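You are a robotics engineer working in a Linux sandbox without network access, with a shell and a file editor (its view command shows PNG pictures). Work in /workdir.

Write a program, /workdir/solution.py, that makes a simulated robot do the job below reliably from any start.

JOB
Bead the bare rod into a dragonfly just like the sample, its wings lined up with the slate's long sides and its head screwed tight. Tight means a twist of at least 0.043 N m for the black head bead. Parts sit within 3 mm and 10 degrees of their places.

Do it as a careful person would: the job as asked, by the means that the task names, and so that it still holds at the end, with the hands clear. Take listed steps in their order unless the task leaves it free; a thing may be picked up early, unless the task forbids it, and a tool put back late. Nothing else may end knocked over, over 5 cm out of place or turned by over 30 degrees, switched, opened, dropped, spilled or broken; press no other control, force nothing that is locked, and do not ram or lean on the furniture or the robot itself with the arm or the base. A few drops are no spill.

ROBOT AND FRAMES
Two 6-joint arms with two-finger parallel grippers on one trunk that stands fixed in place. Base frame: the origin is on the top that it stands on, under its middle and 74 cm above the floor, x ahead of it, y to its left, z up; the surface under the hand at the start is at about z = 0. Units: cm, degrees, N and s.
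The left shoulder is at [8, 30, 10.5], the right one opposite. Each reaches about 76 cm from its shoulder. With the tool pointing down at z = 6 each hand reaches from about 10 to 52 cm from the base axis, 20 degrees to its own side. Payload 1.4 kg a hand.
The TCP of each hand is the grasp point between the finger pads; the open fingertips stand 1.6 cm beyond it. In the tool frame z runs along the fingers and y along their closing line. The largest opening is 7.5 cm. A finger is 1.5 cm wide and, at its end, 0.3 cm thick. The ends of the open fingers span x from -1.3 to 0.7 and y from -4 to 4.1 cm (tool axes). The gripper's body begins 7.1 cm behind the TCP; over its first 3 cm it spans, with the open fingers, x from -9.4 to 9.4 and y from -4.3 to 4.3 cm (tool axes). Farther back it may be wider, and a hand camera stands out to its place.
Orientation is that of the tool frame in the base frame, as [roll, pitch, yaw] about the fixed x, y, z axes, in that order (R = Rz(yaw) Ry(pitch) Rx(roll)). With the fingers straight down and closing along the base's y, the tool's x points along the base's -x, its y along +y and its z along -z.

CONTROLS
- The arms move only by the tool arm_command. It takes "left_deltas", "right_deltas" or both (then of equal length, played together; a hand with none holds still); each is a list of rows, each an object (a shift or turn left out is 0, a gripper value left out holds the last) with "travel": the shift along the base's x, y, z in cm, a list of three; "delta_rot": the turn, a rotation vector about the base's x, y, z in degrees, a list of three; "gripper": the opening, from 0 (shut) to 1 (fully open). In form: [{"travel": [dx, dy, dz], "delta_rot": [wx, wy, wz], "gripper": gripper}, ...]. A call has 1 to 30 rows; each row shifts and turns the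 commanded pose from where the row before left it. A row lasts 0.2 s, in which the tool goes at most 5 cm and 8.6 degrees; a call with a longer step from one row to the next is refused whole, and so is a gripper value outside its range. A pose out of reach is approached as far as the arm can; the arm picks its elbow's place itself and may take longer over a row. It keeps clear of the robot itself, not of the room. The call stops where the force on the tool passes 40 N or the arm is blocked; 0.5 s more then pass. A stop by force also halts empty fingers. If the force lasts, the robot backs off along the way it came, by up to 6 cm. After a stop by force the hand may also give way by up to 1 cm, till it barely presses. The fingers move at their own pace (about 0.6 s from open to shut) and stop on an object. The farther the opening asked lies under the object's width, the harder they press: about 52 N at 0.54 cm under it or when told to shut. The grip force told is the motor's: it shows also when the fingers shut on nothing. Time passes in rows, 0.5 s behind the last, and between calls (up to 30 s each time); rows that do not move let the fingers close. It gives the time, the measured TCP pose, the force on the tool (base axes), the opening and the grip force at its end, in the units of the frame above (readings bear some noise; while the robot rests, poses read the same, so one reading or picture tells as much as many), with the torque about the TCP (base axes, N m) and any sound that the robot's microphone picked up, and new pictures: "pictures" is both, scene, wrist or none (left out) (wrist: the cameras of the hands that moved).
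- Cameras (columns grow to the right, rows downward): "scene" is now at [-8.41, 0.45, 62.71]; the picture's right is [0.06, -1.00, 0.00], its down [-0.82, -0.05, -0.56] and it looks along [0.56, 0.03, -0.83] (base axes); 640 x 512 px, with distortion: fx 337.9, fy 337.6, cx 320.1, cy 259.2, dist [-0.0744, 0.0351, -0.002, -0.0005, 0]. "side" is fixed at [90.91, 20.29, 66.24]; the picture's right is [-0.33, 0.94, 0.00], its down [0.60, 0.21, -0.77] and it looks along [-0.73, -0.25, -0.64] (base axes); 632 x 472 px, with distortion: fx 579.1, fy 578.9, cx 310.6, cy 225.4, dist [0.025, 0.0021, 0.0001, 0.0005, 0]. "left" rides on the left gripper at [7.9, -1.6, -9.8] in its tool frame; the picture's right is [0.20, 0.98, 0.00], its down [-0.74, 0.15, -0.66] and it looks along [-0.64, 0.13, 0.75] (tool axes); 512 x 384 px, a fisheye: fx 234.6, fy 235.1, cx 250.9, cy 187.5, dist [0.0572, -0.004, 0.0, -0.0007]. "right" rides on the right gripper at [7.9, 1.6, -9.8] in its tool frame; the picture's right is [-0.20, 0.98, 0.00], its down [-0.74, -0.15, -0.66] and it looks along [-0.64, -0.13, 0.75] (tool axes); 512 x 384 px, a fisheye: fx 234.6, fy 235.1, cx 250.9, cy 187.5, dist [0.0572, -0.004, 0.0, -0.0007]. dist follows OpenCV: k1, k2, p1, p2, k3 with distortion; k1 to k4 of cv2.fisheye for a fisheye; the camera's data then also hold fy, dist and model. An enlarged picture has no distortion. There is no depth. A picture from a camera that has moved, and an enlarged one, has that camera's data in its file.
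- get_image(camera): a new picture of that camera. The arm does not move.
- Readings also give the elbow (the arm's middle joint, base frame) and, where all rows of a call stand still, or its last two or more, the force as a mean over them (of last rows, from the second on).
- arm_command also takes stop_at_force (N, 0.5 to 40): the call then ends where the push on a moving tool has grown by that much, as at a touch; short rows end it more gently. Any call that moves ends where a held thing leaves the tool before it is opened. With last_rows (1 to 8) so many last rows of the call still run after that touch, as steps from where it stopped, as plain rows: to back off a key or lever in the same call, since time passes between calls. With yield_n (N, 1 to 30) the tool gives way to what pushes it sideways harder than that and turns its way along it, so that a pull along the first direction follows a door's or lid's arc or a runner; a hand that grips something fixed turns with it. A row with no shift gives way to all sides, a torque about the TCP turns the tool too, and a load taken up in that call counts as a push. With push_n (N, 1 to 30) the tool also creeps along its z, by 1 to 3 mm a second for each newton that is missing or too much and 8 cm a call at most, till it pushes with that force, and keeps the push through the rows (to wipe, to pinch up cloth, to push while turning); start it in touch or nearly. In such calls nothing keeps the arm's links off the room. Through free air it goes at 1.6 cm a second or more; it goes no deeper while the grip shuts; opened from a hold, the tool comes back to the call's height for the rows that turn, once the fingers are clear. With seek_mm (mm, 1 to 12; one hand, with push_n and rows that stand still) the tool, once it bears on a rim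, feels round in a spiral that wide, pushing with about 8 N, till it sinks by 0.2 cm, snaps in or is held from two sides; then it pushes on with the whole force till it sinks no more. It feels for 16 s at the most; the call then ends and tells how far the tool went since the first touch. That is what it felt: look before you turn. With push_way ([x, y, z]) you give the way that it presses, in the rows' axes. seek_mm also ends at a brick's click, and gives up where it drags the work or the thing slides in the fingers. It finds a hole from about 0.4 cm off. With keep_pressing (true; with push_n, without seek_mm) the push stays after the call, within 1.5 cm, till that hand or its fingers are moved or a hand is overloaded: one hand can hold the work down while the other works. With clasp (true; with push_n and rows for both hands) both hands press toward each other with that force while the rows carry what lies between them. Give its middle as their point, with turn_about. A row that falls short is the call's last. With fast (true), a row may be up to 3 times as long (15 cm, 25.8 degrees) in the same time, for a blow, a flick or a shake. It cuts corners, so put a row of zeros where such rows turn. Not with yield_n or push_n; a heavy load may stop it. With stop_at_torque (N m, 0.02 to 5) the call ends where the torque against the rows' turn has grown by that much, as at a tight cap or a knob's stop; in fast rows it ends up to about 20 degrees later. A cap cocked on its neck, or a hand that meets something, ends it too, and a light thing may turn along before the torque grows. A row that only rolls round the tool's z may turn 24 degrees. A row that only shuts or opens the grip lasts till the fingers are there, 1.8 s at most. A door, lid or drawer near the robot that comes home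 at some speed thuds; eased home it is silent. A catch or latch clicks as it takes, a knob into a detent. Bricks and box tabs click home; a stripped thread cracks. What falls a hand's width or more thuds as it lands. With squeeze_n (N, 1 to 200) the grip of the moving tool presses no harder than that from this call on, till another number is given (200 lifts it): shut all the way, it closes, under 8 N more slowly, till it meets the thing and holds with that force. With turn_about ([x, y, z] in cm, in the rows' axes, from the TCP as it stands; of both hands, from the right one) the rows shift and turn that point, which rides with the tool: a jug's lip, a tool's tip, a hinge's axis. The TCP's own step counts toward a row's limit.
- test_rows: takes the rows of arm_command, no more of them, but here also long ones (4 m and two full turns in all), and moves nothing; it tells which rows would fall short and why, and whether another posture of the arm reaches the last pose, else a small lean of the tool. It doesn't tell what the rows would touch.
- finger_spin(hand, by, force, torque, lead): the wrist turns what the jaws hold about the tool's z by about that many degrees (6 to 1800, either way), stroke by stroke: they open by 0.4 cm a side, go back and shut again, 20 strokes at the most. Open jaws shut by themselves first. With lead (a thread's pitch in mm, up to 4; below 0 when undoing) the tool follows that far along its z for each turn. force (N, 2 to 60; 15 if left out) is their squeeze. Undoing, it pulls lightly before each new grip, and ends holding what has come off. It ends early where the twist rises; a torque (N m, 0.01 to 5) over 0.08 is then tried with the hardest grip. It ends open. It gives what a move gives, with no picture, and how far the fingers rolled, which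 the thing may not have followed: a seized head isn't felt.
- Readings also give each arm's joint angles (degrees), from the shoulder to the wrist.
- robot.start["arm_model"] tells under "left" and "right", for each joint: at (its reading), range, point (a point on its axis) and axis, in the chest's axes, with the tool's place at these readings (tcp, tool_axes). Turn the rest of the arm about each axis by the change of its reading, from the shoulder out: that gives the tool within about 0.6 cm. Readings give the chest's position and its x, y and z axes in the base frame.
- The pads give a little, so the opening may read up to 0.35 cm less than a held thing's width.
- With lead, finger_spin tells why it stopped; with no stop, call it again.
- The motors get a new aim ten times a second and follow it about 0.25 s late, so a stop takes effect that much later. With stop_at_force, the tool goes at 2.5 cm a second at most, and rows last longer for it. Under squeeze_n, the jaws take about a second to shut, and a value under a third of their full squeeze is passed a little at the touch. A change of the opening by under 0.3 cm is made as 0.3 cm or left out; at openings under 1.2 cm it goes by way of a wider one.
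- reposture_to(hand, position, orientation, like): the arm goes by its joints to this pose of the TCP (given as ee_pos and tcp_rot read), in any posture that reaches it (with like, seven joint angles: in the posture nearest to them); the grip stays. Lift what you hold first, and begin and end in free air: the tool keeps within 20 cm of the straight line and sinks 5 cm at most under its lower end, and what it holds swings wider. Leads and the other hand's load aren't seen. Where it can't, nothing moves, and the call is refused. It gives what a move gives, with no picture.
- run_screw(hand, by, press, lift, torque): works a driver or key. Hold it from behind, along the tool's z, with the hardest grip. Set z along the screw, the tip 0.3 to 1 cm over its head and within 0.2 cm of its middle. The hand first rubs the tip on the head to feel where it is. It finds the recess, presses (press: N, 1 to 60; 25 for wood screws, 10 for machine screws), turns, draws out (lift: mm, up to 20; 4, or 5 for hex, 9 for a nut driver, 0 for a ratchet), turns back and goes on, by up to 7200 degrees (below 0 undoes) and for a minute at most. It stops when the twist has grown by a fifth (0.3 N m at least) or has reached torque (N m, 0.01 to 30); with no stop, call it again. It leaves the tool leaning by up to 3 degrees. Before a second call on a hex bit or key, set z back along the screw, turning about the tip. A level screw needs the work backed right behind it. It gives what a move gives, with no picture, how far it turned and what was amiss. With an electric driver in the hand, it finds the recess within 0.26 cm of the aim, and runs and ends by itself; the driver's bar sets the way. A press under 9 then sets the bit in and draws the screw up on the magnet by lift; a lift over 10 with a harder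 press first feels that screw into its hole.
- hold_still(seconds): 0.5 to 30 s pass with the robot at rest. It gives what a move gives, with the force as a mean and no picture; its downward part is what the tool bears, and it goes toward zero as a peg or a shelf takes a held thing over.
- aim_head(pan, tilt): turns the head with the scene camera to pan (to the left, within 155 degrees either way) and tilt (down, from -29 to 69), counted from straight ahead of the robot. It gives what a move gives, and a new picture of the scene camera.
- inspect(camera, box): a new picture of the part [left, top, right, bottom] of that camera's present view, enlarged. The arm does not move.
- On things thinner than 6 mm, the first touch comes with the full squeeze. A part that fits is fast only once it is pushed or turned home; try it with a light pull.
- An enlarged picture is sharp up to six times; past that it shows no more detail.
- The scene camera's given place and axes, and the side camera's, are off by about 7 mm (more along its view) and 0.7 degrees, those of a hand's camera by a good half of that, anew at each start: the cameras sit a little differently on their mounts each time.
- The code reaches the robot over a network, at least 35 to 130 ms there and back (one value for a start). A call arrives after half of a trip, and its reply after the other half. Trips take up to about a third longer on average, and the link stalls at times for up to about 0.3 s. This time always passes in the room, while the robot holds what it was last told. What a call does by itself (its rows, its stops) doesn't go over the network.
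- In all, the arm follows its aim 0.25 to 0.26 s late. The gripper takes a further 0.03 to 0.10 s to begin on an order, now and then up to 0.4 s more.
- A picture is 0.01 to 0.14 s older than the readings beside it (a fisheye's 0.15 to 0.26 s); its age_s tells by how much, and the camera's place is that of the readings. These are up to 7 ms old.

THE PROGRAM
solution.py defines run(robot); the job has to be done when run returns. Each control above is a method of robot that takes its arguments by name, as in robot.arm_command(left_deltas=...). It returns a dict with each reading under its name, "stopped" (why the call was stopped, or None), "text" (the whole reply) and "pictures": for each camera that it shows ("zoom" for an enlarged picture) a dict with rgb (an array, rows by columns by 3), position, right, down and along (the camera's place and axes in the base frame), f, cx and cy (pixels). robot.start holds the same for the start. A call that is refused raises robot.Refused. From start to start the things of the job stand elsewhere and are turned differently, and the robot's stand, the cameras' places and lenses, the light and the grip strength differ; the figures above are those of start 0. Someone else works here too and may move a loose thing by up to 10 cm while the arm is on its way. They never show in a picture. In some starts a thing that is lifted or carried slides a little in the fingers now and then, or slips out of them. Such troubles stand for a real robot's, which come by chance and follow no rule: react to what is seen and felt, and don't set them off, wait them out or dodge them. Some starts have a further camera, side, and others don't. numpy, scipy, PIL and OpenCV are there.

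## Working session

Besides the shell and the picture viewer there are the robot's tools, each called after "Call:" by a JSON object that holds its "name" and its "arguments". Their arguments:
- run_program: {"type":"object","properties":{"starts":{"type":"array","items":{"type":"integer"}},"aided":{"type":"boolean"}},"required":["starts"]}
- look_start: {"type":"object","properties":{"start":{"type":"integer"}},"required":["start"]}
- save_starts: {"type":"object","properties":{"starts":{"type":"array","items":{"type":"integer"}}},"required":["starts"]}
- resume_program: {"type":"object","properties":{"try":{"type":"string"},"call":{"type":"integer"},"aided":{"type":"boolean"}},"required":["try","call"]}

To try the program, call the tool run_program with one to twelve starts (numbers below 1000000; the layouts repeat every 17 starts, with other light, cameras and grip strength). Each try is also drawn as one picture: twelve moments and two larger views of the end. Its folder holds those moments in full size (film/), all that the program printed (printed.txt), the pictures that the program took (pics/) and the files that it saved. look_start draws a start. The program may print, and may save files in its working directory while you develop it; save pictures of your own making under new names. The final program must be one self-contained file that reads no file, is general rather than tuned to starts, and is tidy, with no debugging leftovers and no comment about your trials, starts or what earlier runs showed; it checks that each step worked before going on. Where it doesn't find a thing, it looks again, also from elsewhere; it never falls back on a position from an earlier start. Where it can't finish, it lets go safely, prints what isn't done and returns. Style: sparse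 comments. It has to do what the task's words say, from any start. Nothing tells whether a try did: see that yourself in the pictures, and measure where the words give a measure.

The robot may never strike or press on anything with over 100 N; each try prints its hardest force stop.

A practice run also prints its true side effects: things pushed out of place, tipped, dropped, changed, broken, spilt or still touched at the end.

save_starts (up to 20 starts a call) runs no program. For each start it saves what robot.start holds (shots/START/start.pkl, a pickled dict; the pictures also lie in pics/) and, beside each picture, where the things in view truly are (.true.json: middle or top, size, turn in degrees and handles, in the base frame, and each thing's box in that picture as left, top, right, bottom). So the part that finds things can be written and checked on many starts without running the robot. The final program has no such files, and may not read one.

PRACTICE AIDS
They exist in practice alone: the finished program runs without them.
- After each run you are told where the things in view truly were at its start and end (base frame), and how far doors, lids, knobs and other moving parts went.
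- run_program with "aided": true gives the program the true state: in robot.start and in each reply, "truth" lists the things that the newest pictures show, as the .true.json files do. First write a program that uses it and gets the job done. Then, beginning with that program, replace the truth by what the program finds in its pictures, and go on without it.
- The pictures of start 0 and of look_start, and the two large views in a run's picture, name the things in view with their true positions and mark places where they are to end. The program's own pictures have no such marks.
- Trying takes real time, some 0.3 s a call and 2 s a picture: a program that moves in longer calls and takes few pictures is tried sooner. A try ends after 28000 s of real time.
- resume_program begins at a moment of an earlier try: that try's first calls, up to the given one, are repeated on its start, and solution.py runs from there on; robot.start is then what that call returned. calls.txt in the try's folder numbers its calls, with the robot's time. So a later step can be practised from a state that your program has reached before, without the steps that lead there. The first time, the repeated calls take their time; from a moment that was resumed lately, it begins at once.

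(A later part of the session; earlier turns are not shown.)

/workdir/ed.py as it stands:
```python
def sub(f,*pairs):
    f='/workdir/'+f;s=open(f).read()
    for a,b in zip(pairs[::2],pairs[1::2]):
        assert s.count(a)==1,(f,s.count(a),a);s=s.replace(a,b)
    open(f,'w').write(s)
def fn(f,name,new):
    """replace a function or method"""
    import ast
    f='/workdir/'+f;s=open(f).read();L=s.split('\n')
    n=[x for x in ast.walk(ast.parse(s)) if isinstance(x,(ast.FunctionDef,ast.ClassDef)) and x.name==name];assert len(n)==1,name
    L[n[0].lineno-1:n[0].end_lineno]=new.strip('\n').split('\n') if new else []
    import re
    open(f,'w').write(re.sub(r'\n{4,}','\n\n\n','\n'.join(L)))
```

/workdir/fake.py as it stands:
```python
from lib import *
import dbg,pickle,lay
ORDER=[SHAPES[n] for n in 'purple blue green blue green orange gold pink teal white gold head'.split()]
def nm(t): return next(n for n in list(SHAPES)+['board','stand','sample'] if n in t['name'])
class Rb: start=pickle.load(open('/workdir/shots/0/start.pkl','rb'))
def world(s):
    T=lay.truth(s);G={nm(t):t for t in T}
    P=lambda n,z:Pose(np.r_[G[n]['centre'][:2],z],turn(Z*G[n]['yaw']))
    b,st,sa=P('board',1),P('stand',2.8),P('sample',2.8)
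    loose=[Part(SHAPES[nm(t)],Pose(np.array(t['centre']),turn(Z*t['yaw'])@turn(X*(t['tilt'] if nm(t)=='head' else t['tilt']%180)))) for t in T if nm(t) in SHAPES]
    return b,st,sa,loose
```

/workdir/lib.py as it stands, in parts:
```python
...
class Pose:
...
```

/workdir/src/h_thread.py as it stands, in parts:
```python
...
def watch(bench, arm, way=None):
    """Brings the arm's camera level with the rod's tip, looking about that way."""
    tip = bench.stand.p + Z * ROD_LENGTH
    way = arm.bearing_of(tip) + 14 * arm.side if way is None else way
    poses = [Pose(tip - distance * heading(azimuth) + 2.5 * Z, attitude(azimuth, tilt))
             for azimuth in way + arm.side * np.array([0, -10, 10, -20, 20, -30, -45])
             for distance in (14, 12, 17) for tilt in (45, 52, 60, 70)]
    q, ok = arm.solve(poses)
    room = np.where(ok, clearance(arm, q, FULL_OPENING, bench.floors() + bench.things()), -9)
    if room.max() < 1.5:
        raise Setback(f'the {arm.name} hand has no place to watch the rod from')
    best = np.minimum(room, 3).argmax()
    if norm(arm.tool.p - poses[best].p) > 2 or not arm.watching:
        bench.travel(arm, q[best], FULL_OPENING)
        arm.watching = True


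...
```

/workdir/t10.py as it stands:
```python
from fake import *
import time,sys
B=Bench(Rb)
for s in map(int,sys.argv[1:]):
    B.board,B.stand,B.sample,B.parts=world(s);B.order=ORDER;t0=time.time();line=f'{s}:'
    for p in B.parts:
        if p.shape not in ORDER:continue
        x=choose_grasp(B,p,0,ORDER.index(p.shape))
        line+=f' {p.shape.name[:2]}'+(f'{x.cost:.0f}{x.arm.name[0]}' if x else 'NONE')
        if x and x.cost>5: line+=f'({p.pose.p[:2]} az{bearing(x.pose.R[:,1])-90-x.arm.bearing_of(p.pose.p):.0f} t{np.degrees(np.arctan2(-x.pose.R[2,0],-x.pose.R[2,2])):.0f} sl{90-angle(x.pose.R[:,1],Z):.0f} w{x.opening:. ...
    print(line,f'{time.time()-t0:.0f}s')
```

View /workdir/v/m.png

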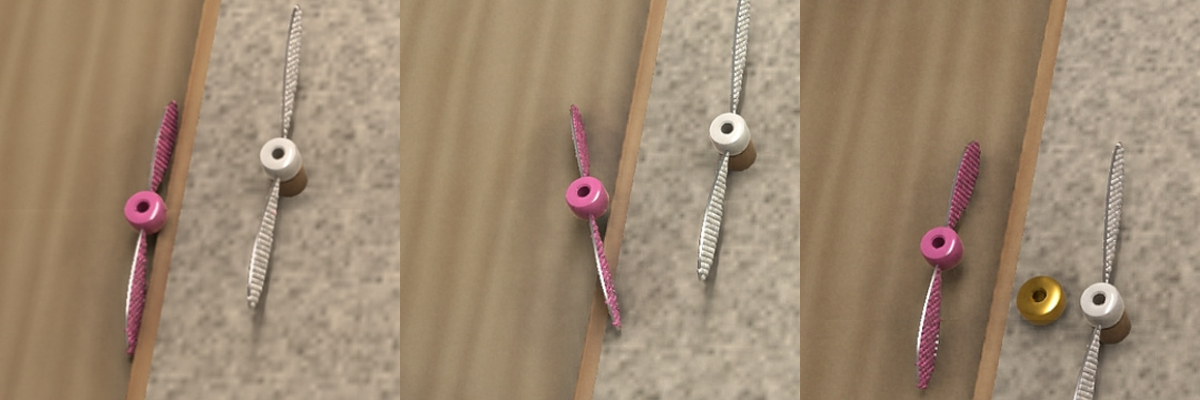

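```bash
cd /workdir && python - <<'E'
from ed import *
sub('fake.py',"Pose(np.array(t['centre']),turn","Pose(np.array(t['centre'])+Z*{'pink':.55,'white':-.55}.get(nm(t),0),turn")
E
export OMP_NUM_THREADS=1; (python sim.py 0 1 3 4 5 7 8 9 > /tmp/s1.txt 2>&1 &); python sim.py 2 10 11 12 13 14 15 16 > /tmp/s2.txt 2>&1; sleep 15; cat /tmp/s1.txt /tmp/s2.txt; python t10.py 3 9 14 15
```

```text
layout 0 on 12 picks 12 sim 691 cpu 31 [] l50 r37 l47 l47 r38 l47 r38 l62 r38 l63 l47 r47
layout 1 on 12 picks 12 sim 716 cpu 32 [] l48 r38 r38 r38 r38 l47 l47 l62 r38 l63 l48 r47
layout 3 on 12 picks 12 sim 686 cpu 31 [] l50 r38 r38 l48 r38 l47 l48 r56 r38 l63 l48 r47
layout 4 on 12 picks 12 sim 724 cpu 22 [] l47 l49 r48 l48 r47 l48 r48 l62 r48 l62 r48 r47
layout 5 on 12 picks 12 sim 753 cpu 31 [] l57 l57 r48 r48 l57 r48 l57 r67 l57 r62 r48 l57
layout 7 on 12 picks 12 sim 713 cpu 37 [] l47 r38 r38 l48 r38 l48 l49 l56 r38 l60 r38 l48
layout 8 on 12 picks 12 sim 725 cpu 28 [] l49 l47 r38 r38 r38 l47 r38 l67 l47 l63 l48 r47
layout 9 on 12 picks 12 sim 725 cpu 24 [] l49 r38 r38 l47 r38 l47 l46 l62 l41 l63 r37 r47
layout 2 on 12 picks 13 sim 753 cpu 36 [] l51 l48 r38 r38 r38 r38 r38 l62 r38 l63 r38 r47
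layout 10 on 12 picks 15 sim 788 cpu 39 [] l49 l47 l48 l47 l48 l47 r38 l62 r38 l63 l47 l47
layout 11 on 12 picks 15 sim 801 cpu 37 [] l47 r47 r48 l48 r47 l47 l47 l68 r48 l62 r48 r47
layout 12 on 12 picks 12 sim 685 cpu 27 [] l46 r38 l48 l49 r38 l47 l47 l62 r38 l63 r38 r47
layout 13 on 12 picks 13 sim 757 cpu 27 [] r38 r38 r37 r38 l47 l48 r38 l62 r38 l63 l48 r47
layout 14 on 12 picks 12 sim 697 cpu 39 [] l49 r38 l48 l49 l47 l47 l47 l58 r38 l63 l48 r47
layout 15 on 12 picks 14 sim 763 cpu 33 [] l49 r38 r38 l48 r38 l47 l47 l62 l48 l63 l48 r47
layout 16 on 12 picks 12 sim 743 cpu 31 [] r38 l47 r37 l47 r38 l48 r43 l62 r38 r62 l47 r47
3: pu0l bl0l gr0r bl2r gr0r or1l go0l pi6r([21.7 20.9] az-48 t40 sl0 w3.2) te0r wh4l go0l he0r 5s
9: pu0l bl0l gr0r bl2r gr0r or0l go1l pi7l([23.5 23. ] az11 t28 sl0 w3.2) te8l([30.4 -9.2] az-57 t-0 sl0 w3.0) wh4l go1r he0r 5s
14: pu0l bl0l gr2l bl2r gr2l or0l go1l pi6l([18.  21.4] az67 t44 sl0 w3.2) te2r wh4l go0l he1r 7s
15: pu0l bl0l gr1r bl1r gr1r or0l go11l([36.6 21.9] az-76 t44 sl0 w3.5) pi10l([18.8 21.3] az25 t12 sl0 w3.2) te2l wh4l go1l he0r 6s
```

```bash
cd /workdir && python - <<'E'
from ed import *
sub('src/h_thread.py',"for distance in (14, 12, 17) for tilt in (45, 52, 60, 70)]","for tilt in (45, 52, 37, 60, 70) for distance in (14, 12, 17)]")
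E
python build.py; export OMP_NUM_THREADS=1; (python sim.py 0 5 > /tmp/s1.txt 2>&1 &); python sim.py 7 16; sleep 8; cat /tmp/s1.txt; python build.py exp/trace.py; cp -r src /tmp/src_028
```

```text
layout 7 on 12 picks 12 sim 728 cpu 35 [] l47 r48 r47 l48 r47 l47 l47 l56 r47 l60 r47 l48
layout 16 on 12 picks 12 sim 751 cpu 32 [] r48 l47 r47 l47 r48 l47 r53 l62 r48 r62 l47 r47
layout 0 on 12 picks 12 sim 699 cpu 28 [] l50 r47 l47 l47 r47 l47 r47 l62 r47 l63 l47 r47
layout 5 on 12 picks 12 sim 753 cpu 30 [] l57 l57 r48 r48 l57 r48 l57 r67 l57 r62 r48 l57
```

Call:
{"name": "run_program", "arguments": {"starts": [35,36,37,39,41,43,44,45,47,48,49,50], "aided": true}}

```text
start 35: the program ran to its end; ended at 2251 s after 1144 calls; force stops 0; side effects: none; picture: runs/028_start35/film.png
truly, at the start (base frame, cm): slate rod stand middle [39.1, 5.0, 9.5], turned 0.0 degrees; purple bead middle [41.4, 17.6, 1.8], turned 8.0 degrees; blue bead middle [58.8, 8.8, 1.7], turned 8.0 degrees; green bead middle [13.3, -0.4, 1.7], turned 10.0 degrees; blue bead middle [10.1, 15.6, 1.7], turned 46.0 degrees; green bead middle [47.7, -7.0, 1.7], turned 65.0 degrees; orange bead middle [17.9, 5.3, 1.7], turned 166.0 degrees; gold spacer bead middle [30.6, 10.3, 1.5], turned 116.0 degrees; pink wing pair middle [22.1, 10.2, 2.4], turned 0.0 degrees; large teal bead middle [34.8, -7.7, 1.8], turned -147.0 degrees; white wing pair middle [22.2, 15.7, 3.5], turned 0.0 degrees; gold spacer bead middle [64.8, 5.1, 1.5], turned -20.0 degrees; black head bead middle [43.8, -4.1, 2.0], turned 54.0 degrees; sample dragonfly middle [55.7, 14.9, 10.2], turned 0.0 degrees; cream bead board middle [39.1, 6.0, 1.5], turned 0.0 degrees; yellow bead middle [55.6,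 3.4, 1.7], turned 0.0 degrees
truly, at the end (base frame, cm): slate rod stand middle [43.6, 6.9, 9.5], turned 111.0 degrees; purple bead middle [43.6, 6.9, 3.6], turned 78.0 degrees; blue bead middle [43.6, 6.9, 5.1], turned 76.0 degrees; green bead middle [43.6, 6.8, 6.5], turned 126.0 degrees; blue bead middle [43.6, 6.9, 7.9], turned 80.0 degrees; green bead middle [43.6, 6.8, 9.3], turned -180.0 degrees; orange bead middle [43.6, 6.9, 10.6], turned -37.0 degrees; gold spacer bead middle [43.6, 6.9, 11.8], turned -140.0 degrees; pink wing pair middle [43.6, 6.9, 12.4], turned 160.0 degrees; large teal bead middle [43.6, 6.9, 14.3], turned -51.0 degrees; white wing pair middle [43.6, 6.9, 16.2], turned 164.0 degrees; gold spacer bead middle [43.6, 6.9, 16.8], turned 113.0 degrees; black head bead middle [43.6, 6.9, 18.4], turned -164.0 degrees; red bead middle [23.7, -1.8, 1.7], turned 0.0 degrees; cream bead board middle [39.3, 6.1, 1.5], turned 0.0 degrees; sample dragonfly middle [55.9, 14.9, 10.2], turned 0.0 degrees
Setback: the green bead is not in the fingers.
Setback: the white wings could not be lined up with the rod.
Setback: the stand is not where it was.
Setback: the head is not on the rod.
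Setback: the stand is not where it was.
Setback: the stand is not where it was.
time [2250.7, 1144] done 12

start 36: the program ran to its end; ended at 840 s after 502 calls; force stops 0; side effects: none; picture: runs/028_start36/film.png
truly, at the start (base frame, cm): slate rod stand middle [37.5, 5.5, 9.5], turned 0.0 degrees; purple bead middle [56.3, 7.4, 1.8], turned -149.0 degrees; blue bead middle [17.8, 6.9, 1.7], turned -101.0 degrees; green bead middle [17.9, -5.0, 1.7], turned 30.0 degrees; blue bead middle [37.6, -0.7, 1.7], turned -18.0 degrees; green bead middle [53.2, -5.6, 1.7], turned 130.0 degrees; orange bead middle [52.7, 8.1, 1.7], turned -111.0 degrees; gold spacer bead middle [27.4, 3.3, 1.5], turned -46.0 degrees; pink wing pair middle [38.3, 13.8, 2.2], turned 10.0 degrees; large teal bead middle [25.6, -5.5, 1.8], turned 95.0 degrees; white wing pair middle [20.5, 16.0, 3.5], turned 0.0 degrees; gold spacer bead middle [71.3, 4.5, 0.5], turned -130.0 degrees; black head bead middle [46.4, -6.9, 2.0], turned 126.0 degrees; sample dragonfly middle [54.0, 15.5, 10.2], turned 0.0 degrees; cream bead board middle [37.5, 6.5, 1.5], turned 0.0 degrees; yellow bead middle [54.0, 4.0, 1.7], turned 0.0 degrees
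truly, at the end (base frame, cm): slate rod stand middle [37.5, 5.5, 9.5], turned 0.0 degrees; purple bead middle [37.5, 5.5, 3.6], turned 114.0 degrees; blue bead middle [37.5, 5.5, 7.9], turned -115.0 degrees; green bead middle [37.5, 5.5, 6.5], turned 8.0 degrees; blue bead middle [37.5, 5.5, 5.1], turned -37.0 degrees; green bead middle [37.5, 5.5, 9.3], turned 138.0 degrees; orange bead middle [37.5, 5.5, 10.7], turned -138.0 degrees; gold spacer bead middle [37.5, 5.5, 11.9], turned -95.0 degrees; pink wing pair middle [37.9, 14.5, 1.6], turned 15.0 degrees; large teal bead middle [25.6, -5.5, 1.8], turned 95.0 degrees; white wing pair middle [20.5, 16.0, 3.5], turned 0.0 degrees; gold spacer bead middle [78.6, 2.4, 0.5], turned 150.0 degrees; black head bead middle [46.4, -6.9, 2.0], turned 126.0 degrees; red bead middle [22.0, -1.5, 1.7], turned 0.0 degrees; cream bead board middle [37.5, 6.5, 1.5], turned 0.0 degrees; sample dragonfly middle [53.7, 16.0, 10.2], turned -6.0 degrees
Setback: the left arm was held up: stopped in row 7 (left hand): the arm was blocked (arm near the other arm); the commanded pose is now the measured one.
Setback: the gold bead is not in the fingers.
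Setback: the fingers could not be brought round the gold bead.
Setback: the left arm was held up: stopped in row 6 (left hand): the held thing left the tool; the commanded pose is now the measured one.
Setback: the pink wings is not in the fingers.
Setback: the pink wings is not in the fingers.
Setback: the pink wings is not in the fingers.
time [839.9, 502] done 7

start 37: the program ran to its end; ended at 923 s after 538 calls; force stops 0; side effects: none; picture: runs/028_start37/film.png
truly, at the start (base frame, cm): slate rod stand middle [37.5, 5.5, 9.5], turned 0.0 degrees; purple bead middle [43.7, 18.4, 1.8], turned -24.0 degrees; blue bead middle [42.7, 14.4, 1.7], turned 86.0 degrees; green bead middle [33.4, -11.2, 0.7], turned 27.0 degrees; blue bead middle [13.0, -0.4, 1.7], turned -92.0 degrees; green bead middle [51.0, -2.8, 1.7], turned -74.0 degrees; orange bead middle [26.2, 9.2, 1.7], turned -17.0 degrees; gold spacer bead middle [33.8, 17.3, 1.5], turned 12.0 degrees; pink wing pair middle [21.7, 20.9, 1.7], turned -165.0 degrees; large teal bead middle [28.6, -12.3, 0.8], turned 150.0 degrees; white wing pair middle [20.5, 16.0, 3.5], turned 0.0 degrees; gold spacer bead middle [65.4, 3.2, 1.5], turned -44.0 degrees; black head bead middle [41.4, -4.2, 2.0], turned -11.0 degrees; sample dragonfly middle [54.0, 15.5, 10.2], turned 0.0 degrees; cream bead board middle [37.5, 6.5, 1.5], turned 0.0 degrees; yellow bead middle [54.0, 4.0, 1.7], turned 0.0 degrees
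truly, at the end (base frame, cm): slate rod stand middle [37.5, 5.5, 9.5], turned 0.0 degrees; purple bead middle [37.5, 5.5, 3.6], turned -42.0 degrees; blue bead middle [37.5, 5.5, 7.9], turned 38.0 degrees; green bead middle [37.5, 5.5, 9.3], turned 28.0 degrees; blue bead middle [37.5, 5.5, 5.1], turned -122.0 degrees; green bead middle [37.5, 5.5, 6.5], turned -76.0 degrees; orange bead middle [37.5, 5.5, 10.6], turned 18.0 degrees; gold spacer bead middle [33.8, 17.3, 1.5], turned 12.0 degrees; pink wing pair middle [37.5, 5.5, 12.4], turned -180.0 degrees; large teal bead middle [37.5, 5.5, 14.3], turned 148.0 degrees; white wing pair middle [37.4, 14.3, 1.6], turned 33.0 degrees; gold spacer bead middle [37.5, 5.5, 11.8], turned -50.0 degrees; black head bead middle [41.4, -4.2, 2.0], turned -11.0 degrees; cream bead board middle [37.5, 6.5, 1.5], turned 0.0 degrees; red bead middle [22.0, -1.5, 1.7], turned 0.0 degrees; sample dragonfly middle [54.0, 15.5, 10.2], turned 0.0 degrees
Setback: the fingers could not be brought round the white wings.
Setback: the white wings did not go on the rod.
Setback: the white wings is not in the fingers.
Setback: the white wings is not where it was.
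time [923.0, 538] done 9

start 39: the program ran to its end; ended at 2207 s after 1021 calls; force stops 0; side effects: none; picture: runs/028_start39/film.png
truly, at the start (base frame, cm): slate rod stand middle [42.5, -5.5, 9.5], turned -180.0 degrees; purple bead middle [35.7, -14.5, 1.8], turned 127.0 degrees; blue bead middle [41.4, -20.6, 1.7], turned 91.0 degrees; green bead middle [65.5, -6.0, 1.7], turned -5.0 degrees; blue bead middle [35.5, 6.8, 1.7], turned 139.0 degrees; green bead middle [40.3, 2.1, 1.7], turned 132.0 degrees; orange bead middle [43.6, -16.1, 1.7], turned 19.0 degrees; gold spacer bead middle [53.2, -7.1, 1.5], turned -34.0 degrees; pink wing pair middle [64.8, -22.6, 1.7], turned 45.0 degrees; large teal bead middle [28.2, 5.8, 1.8], turned -56.0 degrees; white wing pair middle [59.5, -16.0, 3.5], turned 180.0 degrees; gold spacer bead middle [13.9, -8.2, 1.5], turned -59.0 degrees; black head bead middle [23.4, 9.2, 1.0], turned 70.0 degrees; sample dragonfly middle [26.0, -15.5, 10.2], turned 180.0 degrees; cream bead board middle [42.5, -6.5, 1.5], turned 180.0 degrees; yellow bead middle [26.0, -4.0, 1.7], turned 180.0 degrees
truly, at the end (base frame, cm): slate rod stand middle [40.7, -1.9, 9.5], turned -100.0 degrees; purple bead middle [40.7, -2.0, 3.6], turned -153.0 degrees; blue bead middle [40.7, -2.0, 7.9], turned 119.0 degrees; green bead middle [40.7, -2.0, 6.5], turned 18.0 degrees; blue bead middle [40.7, -2.0, 5.1], turned 92.0 degrees; green bead middle [40.7, -1.9, 9.3], turned 169.0 degrees; orange bead middle [40.7, -1.9, 10.6], turned 55.0 degrees; gold spacer bead middle [40.7, -2.0, 16.8], turned 2.0 degrees; pink wing pair middle [40.7, -2.0, 12.4], turned 105.0 degrees; large teal bead middle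 [40.7, -2.0, 14.3], turned 60.0 degrees; white wing pair middle [40.7, -2.0, 16.2], turned -75.0 degrees; gold spacer bead middle [40.7, -1.9, 11.8], turned 10.0 degrees; black head bead middle [40.7, -1.9, 18.4], turned -164.0 degrees; sample dragonfly middle [26.2, -15.6, 10.2], turned 180.0 degrees; yellow bead middle [26.2, -4.1, 1.7], turned 180.0 degrees; cream bead board middle [42.7, -6.6, 1.5], turned 180.0 degrees
Setback: the stand is not where it was.
Setback: the stand is not where it was.
Setback: the stand is not where it was.
Setback: the stand is not where it was.
time [2207.4, 1021] done 12

start 41: the program ran to its end; ended at 2286 s after 1082 calls; force stops 0; side effects: none; picture: runs/028_start41/film.png
truly, at the start (base frame, cm): slate rod stand middle [37.6, 5.3, 9.5], turned -1.0 degrees; purple bead middle [50.1, 7.2, 1.8], turned 61.0 degrees; blue bead middle [41.1, 18.4, 1.7], turned 90.0 degrees; green bead middle [39.4, -6.8, 1.7], turned -68.0 degrees; blue bead middle [18.3, -4.8, 1.7], turned -59.0 degrees; green bead middle [52.4, 0.2, 1.7], turned -84.0 degrees; orange bead middle [30.2, 11.8, 1.7], turned -165.0 degrees; gold spacer bead middle [46.0, 7.0, 1.5], turned 23.0 degrees; pink wing pair middle [33.8, 19.9, 1.7], turned -52.0 degrees; large teal bead middle [10.2, 1.3, 1.8], turned 133.0 degrees; white wing pair middle [20.8, 16.1, 3.5], turned -1.0 degrees; gold spacer bead middle [39.7, -1.9, 1.5], turned 20.0 degrees; black head bead middle [66.6, 7.6, 2.0], turned -153.0 degrees; sample dragonfly middle [54.3, 14.9, 10.2], turned -1.0 degrees; cream bead board middle [37.6, 6.3, 1.5], turned -1.0 degrees; yellow bead middle [54.0, 3.4, 1.7], turned -1.0 degrees
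truly, at the end (base frame, cm): slate rod stand middle [40.9, 13.3, 9.5], turned 36.0 degrees; purple bead middle [40.9, 13.2, 3.6], turned 119.0 degrees; blue bead middle [40.9, 13.2, 7.9], turned 126.0 degrees; green bead middle [40.9, 13.2, 9.3], turned -9.0 degrees; blue bead middle [40.9, 13.2, 5.1], turned -9.0 degrees; green bead middle [40.9, 13.2, 6.5], turned -54.0 degrees; orange bead middle [40.9, 13.2, 10.6], turned -99.0 degrees; gold spacer bead middle [40.9, 13.2, 11.8], turned 126.0 degrees; pink wing pair middle [40.9, 13.2, 12.4], turned 81.0 degrees; large teal bead middle [40.9, 13.2, 14.3], turned 138.0 degrees; white wing pair middle [40.9, 13.2, 16.2], turned 93.0 degrees; gold spacer bead middle [40.9, 13.2, 16.8], turned 109.0 degrees; black head bead middle [40.9, 13.3, 18.4], turned -134.0 degrees; red bead middle [22.0, -1.3, 1.7], turned -1.0 degrees; cream bead board middle [37.7, 6.3, 1.5], turned -1.0 degrees; sample dragonfly middle [54.4, 15.0, 10.2], turned -1.0 degrees
Setback: the stand is not where it was.
Setback: the stand is not where it was.
Setback: the stand is not where it was.
Setback: the stand is not where it was.
time [2286.0, 1082] done 12

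start 43: the program ran to its end; ended at 2427 s after 1167 calls; force stops 0; side effects: none; picture: runs/028_start43/film.png
truly, at the start (base frame, cm): slate rod stand middle [37.5, 5.5, 9.5], turned 0.0 degrees; purple bead middle [40.8, 12.6, 1.8], turned 51.0 degrees; blue bead middle [40.5, 18.7, 1.7], turned -61.0 degrees; green bead middle [35.1, -7.5, 1.7], turned -48.0 degrees; blue bead middle [8.1, 12.5, 1.7], turned -81.0 degrees; green bead middle [58.6, -3.3, 1.7], turned 166.0 degrees; orange bead middle [46.5, 5.4, 1.7], turned 72.0 degrees; gold spacer bead middle [21.4, 18.8, 1.5], turned 80.0 degrees; pink wing pair middle [23.5, 23.0, 1.2], turned 179.0 degrees; large teal bead middle [30.4, -9.2, 1.1], turned -35.0 degrees; white wing pair middle [20.5, 16.0, 3.5], turned 0.0 degrees; gold spacer bead middle [25.6, -9.4, 0.5], turned -103.0 degrees; black head bead middle [47.3, 0.5, 2.0], turned 114.0 degrees; sample dragonfly middle [54.0, 15.5, 10.2], turned 0.0 degrees; cream bead board middle [37.5, 6.5, 1.5], turned 0.0 degrees; yellow bead middle [54.0, 4.0, 1.7], turned 0.0 degrees
truly, at the end (base frame, cm): slate rod stand middle [45.0, 9.6, 9.5], turned 95.0 degrees; purple bead middle [45.0, 9.6, 3.6], turned 139.0 degrees; blue bead middle [45.0, 9.6, 7.9], turned 29.0 degrees; green bead middle [45.0, 9.6, 6.5], turned 65.0 degrees; blue bead middle [45.0, 9.6, 5.1], turned -25.0 degrees; green bead middle [45.0, 9.6, 9.3], turned -56.0 degrees; orange bead middle [45.0, 9.6, 10.6], turned -176.0 degrees; gold spacer bead middle [45.0, 9.6, 11.8], turned -109.0 degrees; pink wing pair middle [45.0, 9.6, 12.4], turned -64.0 degrees; large teal bead middle [45.0, 9.6, 14.3], turned 158.0 degrees; white wing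 pair middle [45.0, 9.6, 16.2], turned 120.0 degrees; gold spacer bead middle [45.0, 9.6, 16.8], turned -15.0 degrees; black head bead middle [45.0, 9.6, 18.4], turned -133.0 degrees; red bead middle [22.1, -1.5, 1.7], turned 0.0 degrees; cream bead board middle [37.6, 6.5, 1.5], turned 0.0 degrees; sample dragonfly middle [54.3, 15.6, 10.2], turned 1.0 degrees
Setback: the teal bead could not be lined up with the rod.
Setback: the stand is not where it was.
Setback: the stand is not where it was.
Setback: the stand is not where it was.
Setback: the stand is not where it was.
time [2427.2, 1167] done 12

start 44: the program ran to its end; ended at 1817 s after 963 calls; force stops 0; side effects: none; picture: runs/028_start44/film.png
truly, at the start (base frame, cm): slate rod stand middle [37.5, 5.5, 9.5], turned 0.0 degrees; purple bead middle [36.1, 20.6, 1.8], turned -37.0 degrees; blue bead middle [29.9, 15.6, 1.7], turned -123.0 degrees; green bead middle [18.7, -12.1, 0.7], turned 9.0 degrees; blue bead middle [14.1, 4.0, 1.7], turned -58.0 degrees; green bead middle [67.6, 8.0, 1.7], turned 75.0 degrees; orange bead middle [28.4, 3.4, 1.7], turned -87.0 degrees; gold spacer bead middle [37.9, 12.5, 1.5], turned -178.0 degrees; pink wing pair middle [20.5, 10.5, 2.4], turned 0.0 degrees; large teal bead middle [55.9, -5.3, 1.8], turned -107.0 degrees; white wing pair middle [20.5, 16.0, 3.5], turned 0.0 degrees; gold spacer bead middle [32.7, -9.3, 0.5], turned -55.0 degrees; black head bead middle [45.2, -11.1, 1.0], turned -33.0 degrees; sample dragonfly middle [54.0, 15.5, 10.2], turned 0.0 degrees; cream bead board middle [37.5, 6.5, 1.5], turned 0.0 degrees; yellow bead middle [54.0, 4.0, 1.7], turned 0.0 degrees
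truly, at the end (base frame, cm): slate rod stand middle [38.0, 7.3, 9.5], turned -79.0 degrees; purple bead middle [38.0, 7.3, 3.6], turned -99.0 degrees; blue bead middle [38.0, 7.3, 7.9], turned 139.0 degrees; green bead middle [38.0, 7.3, 9.3], turned -53.0 degrees; blue bead middle [38.0, 7.3, 5.1], turned -89.0 degrees; green bead middle [38.0, 7.3, 6.5], turned -81.0 degrees; orange bead middle [38.0, 7.3, 10.6], turned -144.0 degrees; gold spacer bead middle [38.0, 7.3, 16.8], turned 92.0 degrees; pink wing pair middle [38.0, 7.3, 12.4], turned -79.0 degrees; large teal bead middle [38.0, 7.3, 14.3], turned -169.0 degrees; white wing pair middle [38.0, 7.3, 16.2], turned -79.0 degrees; gold spacer bead middle [38.0, 7.3, 11.8], turned -169.0 degrees; black head bead middle [38.0, 7.3, 18.4], turned -170.0 degrees; red bead middle [22.0, -1.5, 1.7], turned 0.0 degrees; cream bead board middle [37.5, 6.5, 1.5], turned 0.0 degrees; sample dragonfly middle [54.0, 14.5, 10.2], turned 10.0 degrees
Setback: the purple bead is not where it was.
Setback: the left arm was held up: out of reach.
Setback: the stand is not where it was.
Setback: the left arm was held up: stopped in row 8 (left hand): the held thing left the tool; the commanded pose is now the measured one.
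Setback: the left arm was held up: stopped in row 7 (left hand): the held thing left the tool; the commanded pose is now the measured one.
Setback: the board with its two slates was not found.
time [1816.8, 963] done 12

start 45: the program ran to its end; ended at 2056 s after 1055 calls; force stops 1, the hardest at 40 N; side effects: none; picture: runs/028_start45/film.png
truly, at the start (base frame, cm): slate rod stand middle [43.2, 4.9, 9.5], turned 2.0 degrees; purple bead middle [62.1, 8.0, 1.8], turned -154.0 degrees; blue bead middle [46.7, 17.1, 1.7], turned 39.0 degrees; green bead middle [14.2, 11.3, 1.7], turned -71.0 degrees; blue bead middle [23.2, -8.7, 1.7], turned -174.0 degrees; green bead middle [41.8, -13.4, 0.7], turned -179.0 degrees; orange bead middle [36.8, 12.4, 1.7], turned -146.0 degrees; gold spacer bead middle [21.0, 23.0, 0.5], turned -115.0 degrees; pink wing pair middle [38.8, 21.2, 1.7], turned -144.0 degrees; large teal bead middle [52.9, -2.0, 1.8], turned -174.0 degrees; white wing pair middle [25.9, 14.8, 3.5], turned 2.0 degrees; gold spacer bead middle [32.6, -8.1, 1.5], turned -129.0 degrees; black head bead middle [64.2, -10.1, 1.0], turned 10.0 degrees; sample dragonfly middle [59.4, 15.4, 10.2], turned 2.0 degrees; cream bead board middle [43.1, 5.9, 1.5], turned 2.0 degrees; red bead middle [27.9, -2.6, 1.7], turned 2.0 degrees
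truly, at the end (base frame, cm): slate rod stand middle [45.5, 6.8, 9.5], turned -97.0 degrees; purple bead middle [45.5, 6.8, 3.6], turned 80.0 degrees; blue bead middle [45.5, 6.8, 7.9], turned -57.0 degrees; green bead middle [45.5, 6.8, 6.5], turned 135.0 degrees; blue bead middle [45.5, 6.8, 5.1], turned 43.0 degrees; green bead middle [45.5, 6.8, 9.3], turned -90.0 degrees; orange bead middle [45.5, 6.8, 10.6], turned 132.0 degrees; gold spacer bead middle [45.5, 6.8, 16.8], turned 143.0 degrees; pink wing pair middle [45.5, 6.8, 12.4], turned 87.0 degrees; large teal bead middle [45.5, 6.8, 14.3], turned 89.0 degrees; white wing pair middle [45.5, 6.8, 16.2], turned -91.0 degrees; gold spacer bead middle [45.5, 6.8, 11.8], turned 177.0 degrees; black head bead middle [45.5, 6.8, 18.4], turned 126.0 degrees; red bead middle [27.9, -2.6, 1.7], turned 2.0 degrees; cream bead board middle [43.2, 5.9, 1.5], turned 2.0 degrees
Setback: the right arm was held up: stopped in row 3 (right hand): the force on the tool passed its limit at 40 N (the readings are from after the stop); the commanded pose is now the measured one.
Setback: the left arm was held up: out of reach.
Setback: the left arm was held up: out of reach.
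Setback: the left arm was held up: out of reach.
Setback: the black head bead is not where it was.
Setback: the stand is not where it was.
Setback: the left arm was held up: stopped in row 13 (left hand): the held thing left the tool; the commanded pose is now the measured one.
Setback: the right arm was held up: out of reach.
Setback: the head is not on the rod.
time [2056.1, 1055] done 12

start 47: the program ran to its end; ended at 719 s after 437 calls; force stops 0; side effects: dfly fore is still touched; picture: runs/028_start47/film.png
truly, at the start (base frame, cm): slate rod stand middle [38.6, 4.5, 9.5], turned 0.0 degrees; purple bead middle [59.6, 8.2, 1.8], turned 88.0 degrees; blue bead middle [42.7, 23.8, 0.7], turned -150.0 degrees; green bead middle [21.5, -12.0, 0.7], turned 63.0 degrees; blue bead middle [26.8, -5.4, 1.7], turned 42.0 degrees; green bead middle [62.1, 2.7, 1.7], turned -18.0 degrees; orange bead middle [28.2, 5.4, 1.7], turned -130.0 degrees; gold spacer bead middle [32.6, 18.5, 1.5], turned -175.0 degrees; pink wing pair middle [35.6, 12.1, 2.2], turned 168.0 degrees; large teal bead middle [36.0, -4.3, 1.8], turned -127.0 degrees; white wing pair middle [21.7, 15.1, 3.5], turned 0.0 degrees; gold spacer bead middle [30.8, -4.2, 1.5], turned -11.0 degrees; black head bead middle [40.7, -5.9, 2.0], turned 101.0 degrees; sample dragonfly middle [55.2, 14.3, 10.2], turned 0.0 degrees; cream bead board middle [38.6, 5.5, 1.5], turned 0.0 degrees; yellow bead middle [55.1, 2.8, 1.7], turned 0.0 degrees
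truly, at the end (base frame, cm): slate rod stand middle [38.6, 4.5, 9.5], turned 0.0 degrees; purple bead middle [38.6, 4.4, 3.6], turned 73.0 degrees; blue bead middle [38.6, 4.5, 7.9], turned -91.0 degrees; green bead middle [38.6, 4.5, 6.5], turned 12.0 degrees; blue bead middle [38.6, 4.5, 5.1], turned 16.0 degrees; green bead middle [38.6, 4.5, 9.3], turned -24.0 degrees; orange bead middle [38.6, 4.5, 10.6], turned -151.0 degrees; gold spacer bead middle [32.6, 18.5, 1.5], turned -175.0 degrees; pink wing pair middle [38.6, 4.5, 12.4], turned -179.0 degrees; large teal bead middle [38.6, 4.4, 14.3], turned -132.0 degrees; white wing pair middle [25.3, 33.4, 23.8], turned 9.0 degrees; gold spacer bead middle [38.7, 4.5, 11.8], turned -30.0 degrees; black head bead middle [40.7, -5.9, 2.0], turned 101.0 degrees; red bead middle [23.1, -2.5, 1.7], turned 0.0 degrees; cream bead board middle [38.6, 5.5, 1.5], turned 0.0 degrees; sample dragonfly middle [55.2, 14.3, 10.2], turned 0.0 degrees
Setback: the white wings is not in the fingers.
Setback: the white wings is out of reach.
Setback: the white wings is out of reach.
Setback: the white wings is out of reach.
time [717.1, 437] done 9

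start 48: the program ran to its end; ended at 2219 s after 1083 calls; force stops 1, the hardest at 40 N; side effects: none; picture: runs/028_start48/film.png
truly, at the start (base frame, cm): slate rod stand middle [37.5, 5.5, 9.5], turned 0.0 degrees; purple bead middle [33.9, 13.3, 1.8], turned -33.0 degrees; blue bead middle [31.9, 23.0, 0.7], turned 138.0 degrees; green bead middle [15.6, -9.8, 0.7], turned 128.0 degrees; blue bead middle [12.0, 9.8, 1.7], turned -131.0 degrees; green bead middle [67.8, 4.1, 1.7], turned -59.0 degrees; orange bead middle [36.7, 18.9, 1.7], turned -121.0 degrees; gold spacer bead middle [19.6, 6.4, 1.5], turned -44.0 degrees; pink wing pair middle [18.0, 21.4, 1.7], turned 21.0 degrees; large teal bead middle [12.0, 5.9, 1.8], turned 102.0 degrees; white wing pair middle [20.5, 16.0, 3.5], turned 0.0 degrees; gold spacer bead middle [64.4, 8.8, 1.5], turned 40.0 degrees; black head bead middle [35.0, -1.0, 2.0], turned 87.0 degrees; sample dragonfly middle [54.0, 15.5, 10.2], turned 0.0 degrees; cream bead board middle [37.5, 6.5, 1.5], turned 0.0 degrees; yellow bead middle [54.0, 4.0, 1.7], turned 0.0 degrees
truly, at the end (base frame, cm): slate rod stand middle [41.6, 10.2, 9.5], turned 2.0 degrees; purple bead middle [41.6, 10.2, 3.6], turned -14.0 degrees; blue bead middle [41.6, 10.2, 7.9], turned 167.0 degrees; green bead middle [41.7, 10.2, 9.3], turned -164.0 degrees; blue bead middle [41.6, 10.2, 5.1], turned -149.0 degrees; green bead middle [41.6, 10.2, 6.5], turned -98.0 degrees; orange bead middle [41.7, 10.2, 10.6], turned -119.0 degrees; gold spacer bead middle [41.7, 10.2, 11.8], turned 16.0 degrees; pink wing pair middle [41.7, 10.2, 12.4], turned 61.0 degrees; large teal bead middle [41.7, 10.2, 14.3],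 turned 122.0 degrees; white wing pair middle [41.7, 10.2, 16.2], turned 70.0 degrees; gold spacer bead middle [41.7, 10.2, 16.8], turned 88.0 degrees; black head bead middle [41.6, 10.2, 18.4], turned 100.0 degrees; red bead middle [22.0, -1.5, 1.7], turned 0.0 degrees; cream bead board middle [37.5, 6.5, 1.5], turned 0.0 degrees; sample dragonfly middle [54.0, 15.5, 10.2], turned 0.0 degrees
Setback: the left arm was held up: stopped in row 3 (left hand): the force on the tool passed its limit at 40 N (the readings are from after the stop); the commanded pose is now the measured one.
Setback: it is not clear how the black head bead lies.
Setback: the stand is not where it was.
Setback: the stand is not where it was.
Setback: the stand is not where it was.
Setback: the stand is not where it was.
time [2218.9, 1083] done 12

start 49: the program ran to its end; ended at 355 s after 299 calls; force stops 0; side effects: dfly purple is still touched; picture: runs/028_start49/film.png
truly, at the start (base frame, cm): slate rod stand middle [37.5, 5.5, 9.5], turned 0.0 degrees; purple bead middle [45.9, 8.8, 1.8], turned -9.0 degrees; blue bead middle [41.3, 19.7, 1.7], turned 14.0 degrees; green bead middle [18.5, -1.2, 1.7], turned -66.0 degrees; blue bead middle [26.6, -9.7, 0.7], turned 91.0 degrees; green bead middle [56.6, -9.4, 0.7], turned 75.0 degrees; orange bead middle [42.3, 14.7, 1.7], turned 94.0 degrees; gold spacer bead middle [36.6, 21.9, 0.8], turned 179.0 degrees; pink wing pair middle [18.8, 21.3, 1.2], turned -179.0 degrees; large teal bead middle [15.0, -6.8, 1.8], turned 138.0 degrees; white wing pair middle [20.5, 16.0, 3.5], turned 0.0 degrees; gold spacer bead middle [66.3, 4.6, 1.5], turned 175.0 degrees; black head bead middle [34.5, -14.9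, 1.0], turned -68.0 degrees; sample dragonfly middle [54.0, 15.5, 10.2], turned 0.0 degrees; cream bead board middle [37.5, 6.5, 1.5], turned 0.0 degrees; yellow bead middle [54.0, 4.0, 1.7], turned 0.0 degrees
truly, at the end (base frame, cm): slate rod stand middle [37.5, 5.5, 9.5], turned 0.0 degrees; purple bead middle [21.9, 32.8, 24.2], turned -63.0 degrees; blue bead middle [41.3, 19.7, 1.7], turned 14.0 degrees; green bead middle [18.5, -1.2, 1.7], turned -66.0 degrees; blue bead middle [26.6, -9.7, 0.7], turned 91.0 degrees; green bead middle [56.6, -9.4, 0.7], turned 75.0 degrees; orange bead middle [42.3, 14.7, 1.7], turned 94.0 degrees; gold spacer bead middle [36.6, 21.9, 0.8], turned 179.0 degrees; pink wing pair middle [18.8, 21.3, 1.2], turned -179.0 degrees; large teal bead middle [15.0, -6.8, 1.8], turned 138.0 degrees; white wing pair middle [20.5, 16.0, 3.5], turned 0.0 degrees; gold spacer bead middle [66.3, 4.6, 1.5], turned 175.0 degrees; black head bead middle [34.5, -14.9, 1.0], turned -68.0 degrees; red bead middle [22.0, -1.5, 1.7], turned 0.0 degrees; cream bead board middle [37.5, 6.5, 1.5], turned 0.0 degrees; sample dragonfly middle [54.0, 15.5, 10.2], turned 0.0 degrees
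Setback: the purple bead could not be lined up with the rod.
Setback: the purple bead could not be lined up with the rod.
Setback: the purple bead could not be lined up with the rod.
Setback: the purple bead could not be lined up with the rod.
time [355.2, 299] done 0

start 50: the program ran to its end; ended at 676 s after 389 calls; force stops 0; side effects: none; picture: runs/028_start50/film.png
truly, at the start (base frame, cm): slate rod stand middle [39.9, 6.1, 9.5], turned -3.0 degrees; purple bead middle [54.4, 9.1, 1.8], turned 5.0 degrees; blue bead middle [23.8, 7.7, 1.7], turned 54.0 degrees; green bead middle [23.2, -7.3, 0.7], turned 92.0 degrees; blue bead middle [14.1, 3.4, 1.7], turned 146.0 degrees; green bead middle [37.9, -1.2, 1.7], turned -42.0 degrees; orange bead middle [38.0, 13.4, 1.7], turned -20.0 degrees; gold spacer bead middle [48.3, 9.1, 1.5], turned 18.0 degrees; pink wing pair middle [30.7, 9.2, 2.2], turned 104.0 degrees; large teal bead middle [32.1, -3.9, 1.8], turned 69.0 degrees; white wing pair middle [23.5, 17.5, 3.5], turned -3.0 degrees; gold spacer bead middle [69.1, -1.7, 1.5], turned -39.0 degrees; black head bead middle [60.3, -8.0, 2.0], turned -163.0 degrees; sample dragonfly middle [56.9, 15.3, 10.2], turned -3.0 degrees; cream bead board middle [40.0, 7.1, 1.5], turned -3.0 degrees; yellow bead middle [56.3, 3.8, 1.7], turned -3.0 degrees
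truly, at the end (base frame, cm): slate rod stand middle [39.9, 6.1, 9.5], turned -3.0 degrees; purple bead middle [40.0, 6.1, 3.6], turned -25.0 degrees; blue bead middle [39.9, 6.1, 7.9], turned 87.0 degrees; green bead middle [39.9, 6.1, 6.5], turned 48.0 degrees; blue bead middle [40.0, 6.2, 5.1], turned -165.0 degrees; green bead middle [39.9, 6.1, 9.3], turned -49.0 degrees; orange bead middle [39.9, 6.2, 10.7], turned 2.0 degrees; gold spacer bead middle [48.3, 9.1, 1.5], turned 18.0 degrees; pink wing pair middle [30.7, 9.2, 2.2], turned 104.0 degrees; large teal bead middle [32.1, -3.9, 1.8], turned 69.0 degrees; white wing pair middle [23.5, 17.5, 3.5], turned -3.0 degrees; gold spacer bead middle [70.0, -1.2, 1.5], turned -64.0 degrees; black head bead middle [60.3, -8.0, 2.0], turned -163.0 degrees; cream bead board middle [40.0, 7.1, 1.5], turned -3.0 degrees; red bead middle [24.1, -0.1, 1.7], turned -3.0 degrees; sample dragonfly middle [56.9, 15.3, 10.2], turned -3.0 degrees
Setback: the gold bead is not in the fingers.
Setback: the gold bead is not in the fingers.
Setback: the gold bead is not in the fingers.
Setback: the gold bead is not in the fingers.
time [675.9, 389] done 6
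```

```bash
cd /workdir; ls; wc -l src/*.py; ls runs | tail -30
```

```text
__pycache__
an1.py
an2.py
an3.py
an4.py
an5.py
an6.py
an7.py
an8.py
build.py
dbg.py
dev0.py
ed.py
exp
fake.py
fits.py
kin0.py
lay.py
lib.py
mont.py
mos.py
pics
plot.py
runs
shots
show.py
sim.py
sim2.py
solution.py
src
start0
t1.py
t10.py
t11.py
t12.py
t13.py
t14.py
t15.py
t16.py
t17.py
t18.py
t2.py
t20.py
t21.py
t22.py
t23.py
t24.py
t25.py
t26.py
t27.py
t28.py
t3.py
t4.py
t5.py
t6.py
t7.py
t8.py
t9.py
v
  143 src/a_geom.py
  392 src/b_vision.py
  253 src/c_arm.py
  203 src/d_survey.py
  100 src/e_room.py
  133 src/f_bench.py
  244 src/g_grasp.py
  179 src/h_thread.py
  193 src/i_finish.py
   93 src/j_run.py
 1933 total
021_start10
021_start11
021_start13
021_start14
021_start15
021_start16
021_start2
021_start5
021_start7
021_start9
022_start14
023_start15
024_start15
025_start15
026_start12
026_start14
026_start3
027_start15
028_start35
028_start36
028_start37
028_start39
028_start41
028_start43
028_start44
028_start45
028_start47
028_start48
028_start49
028_start50
```

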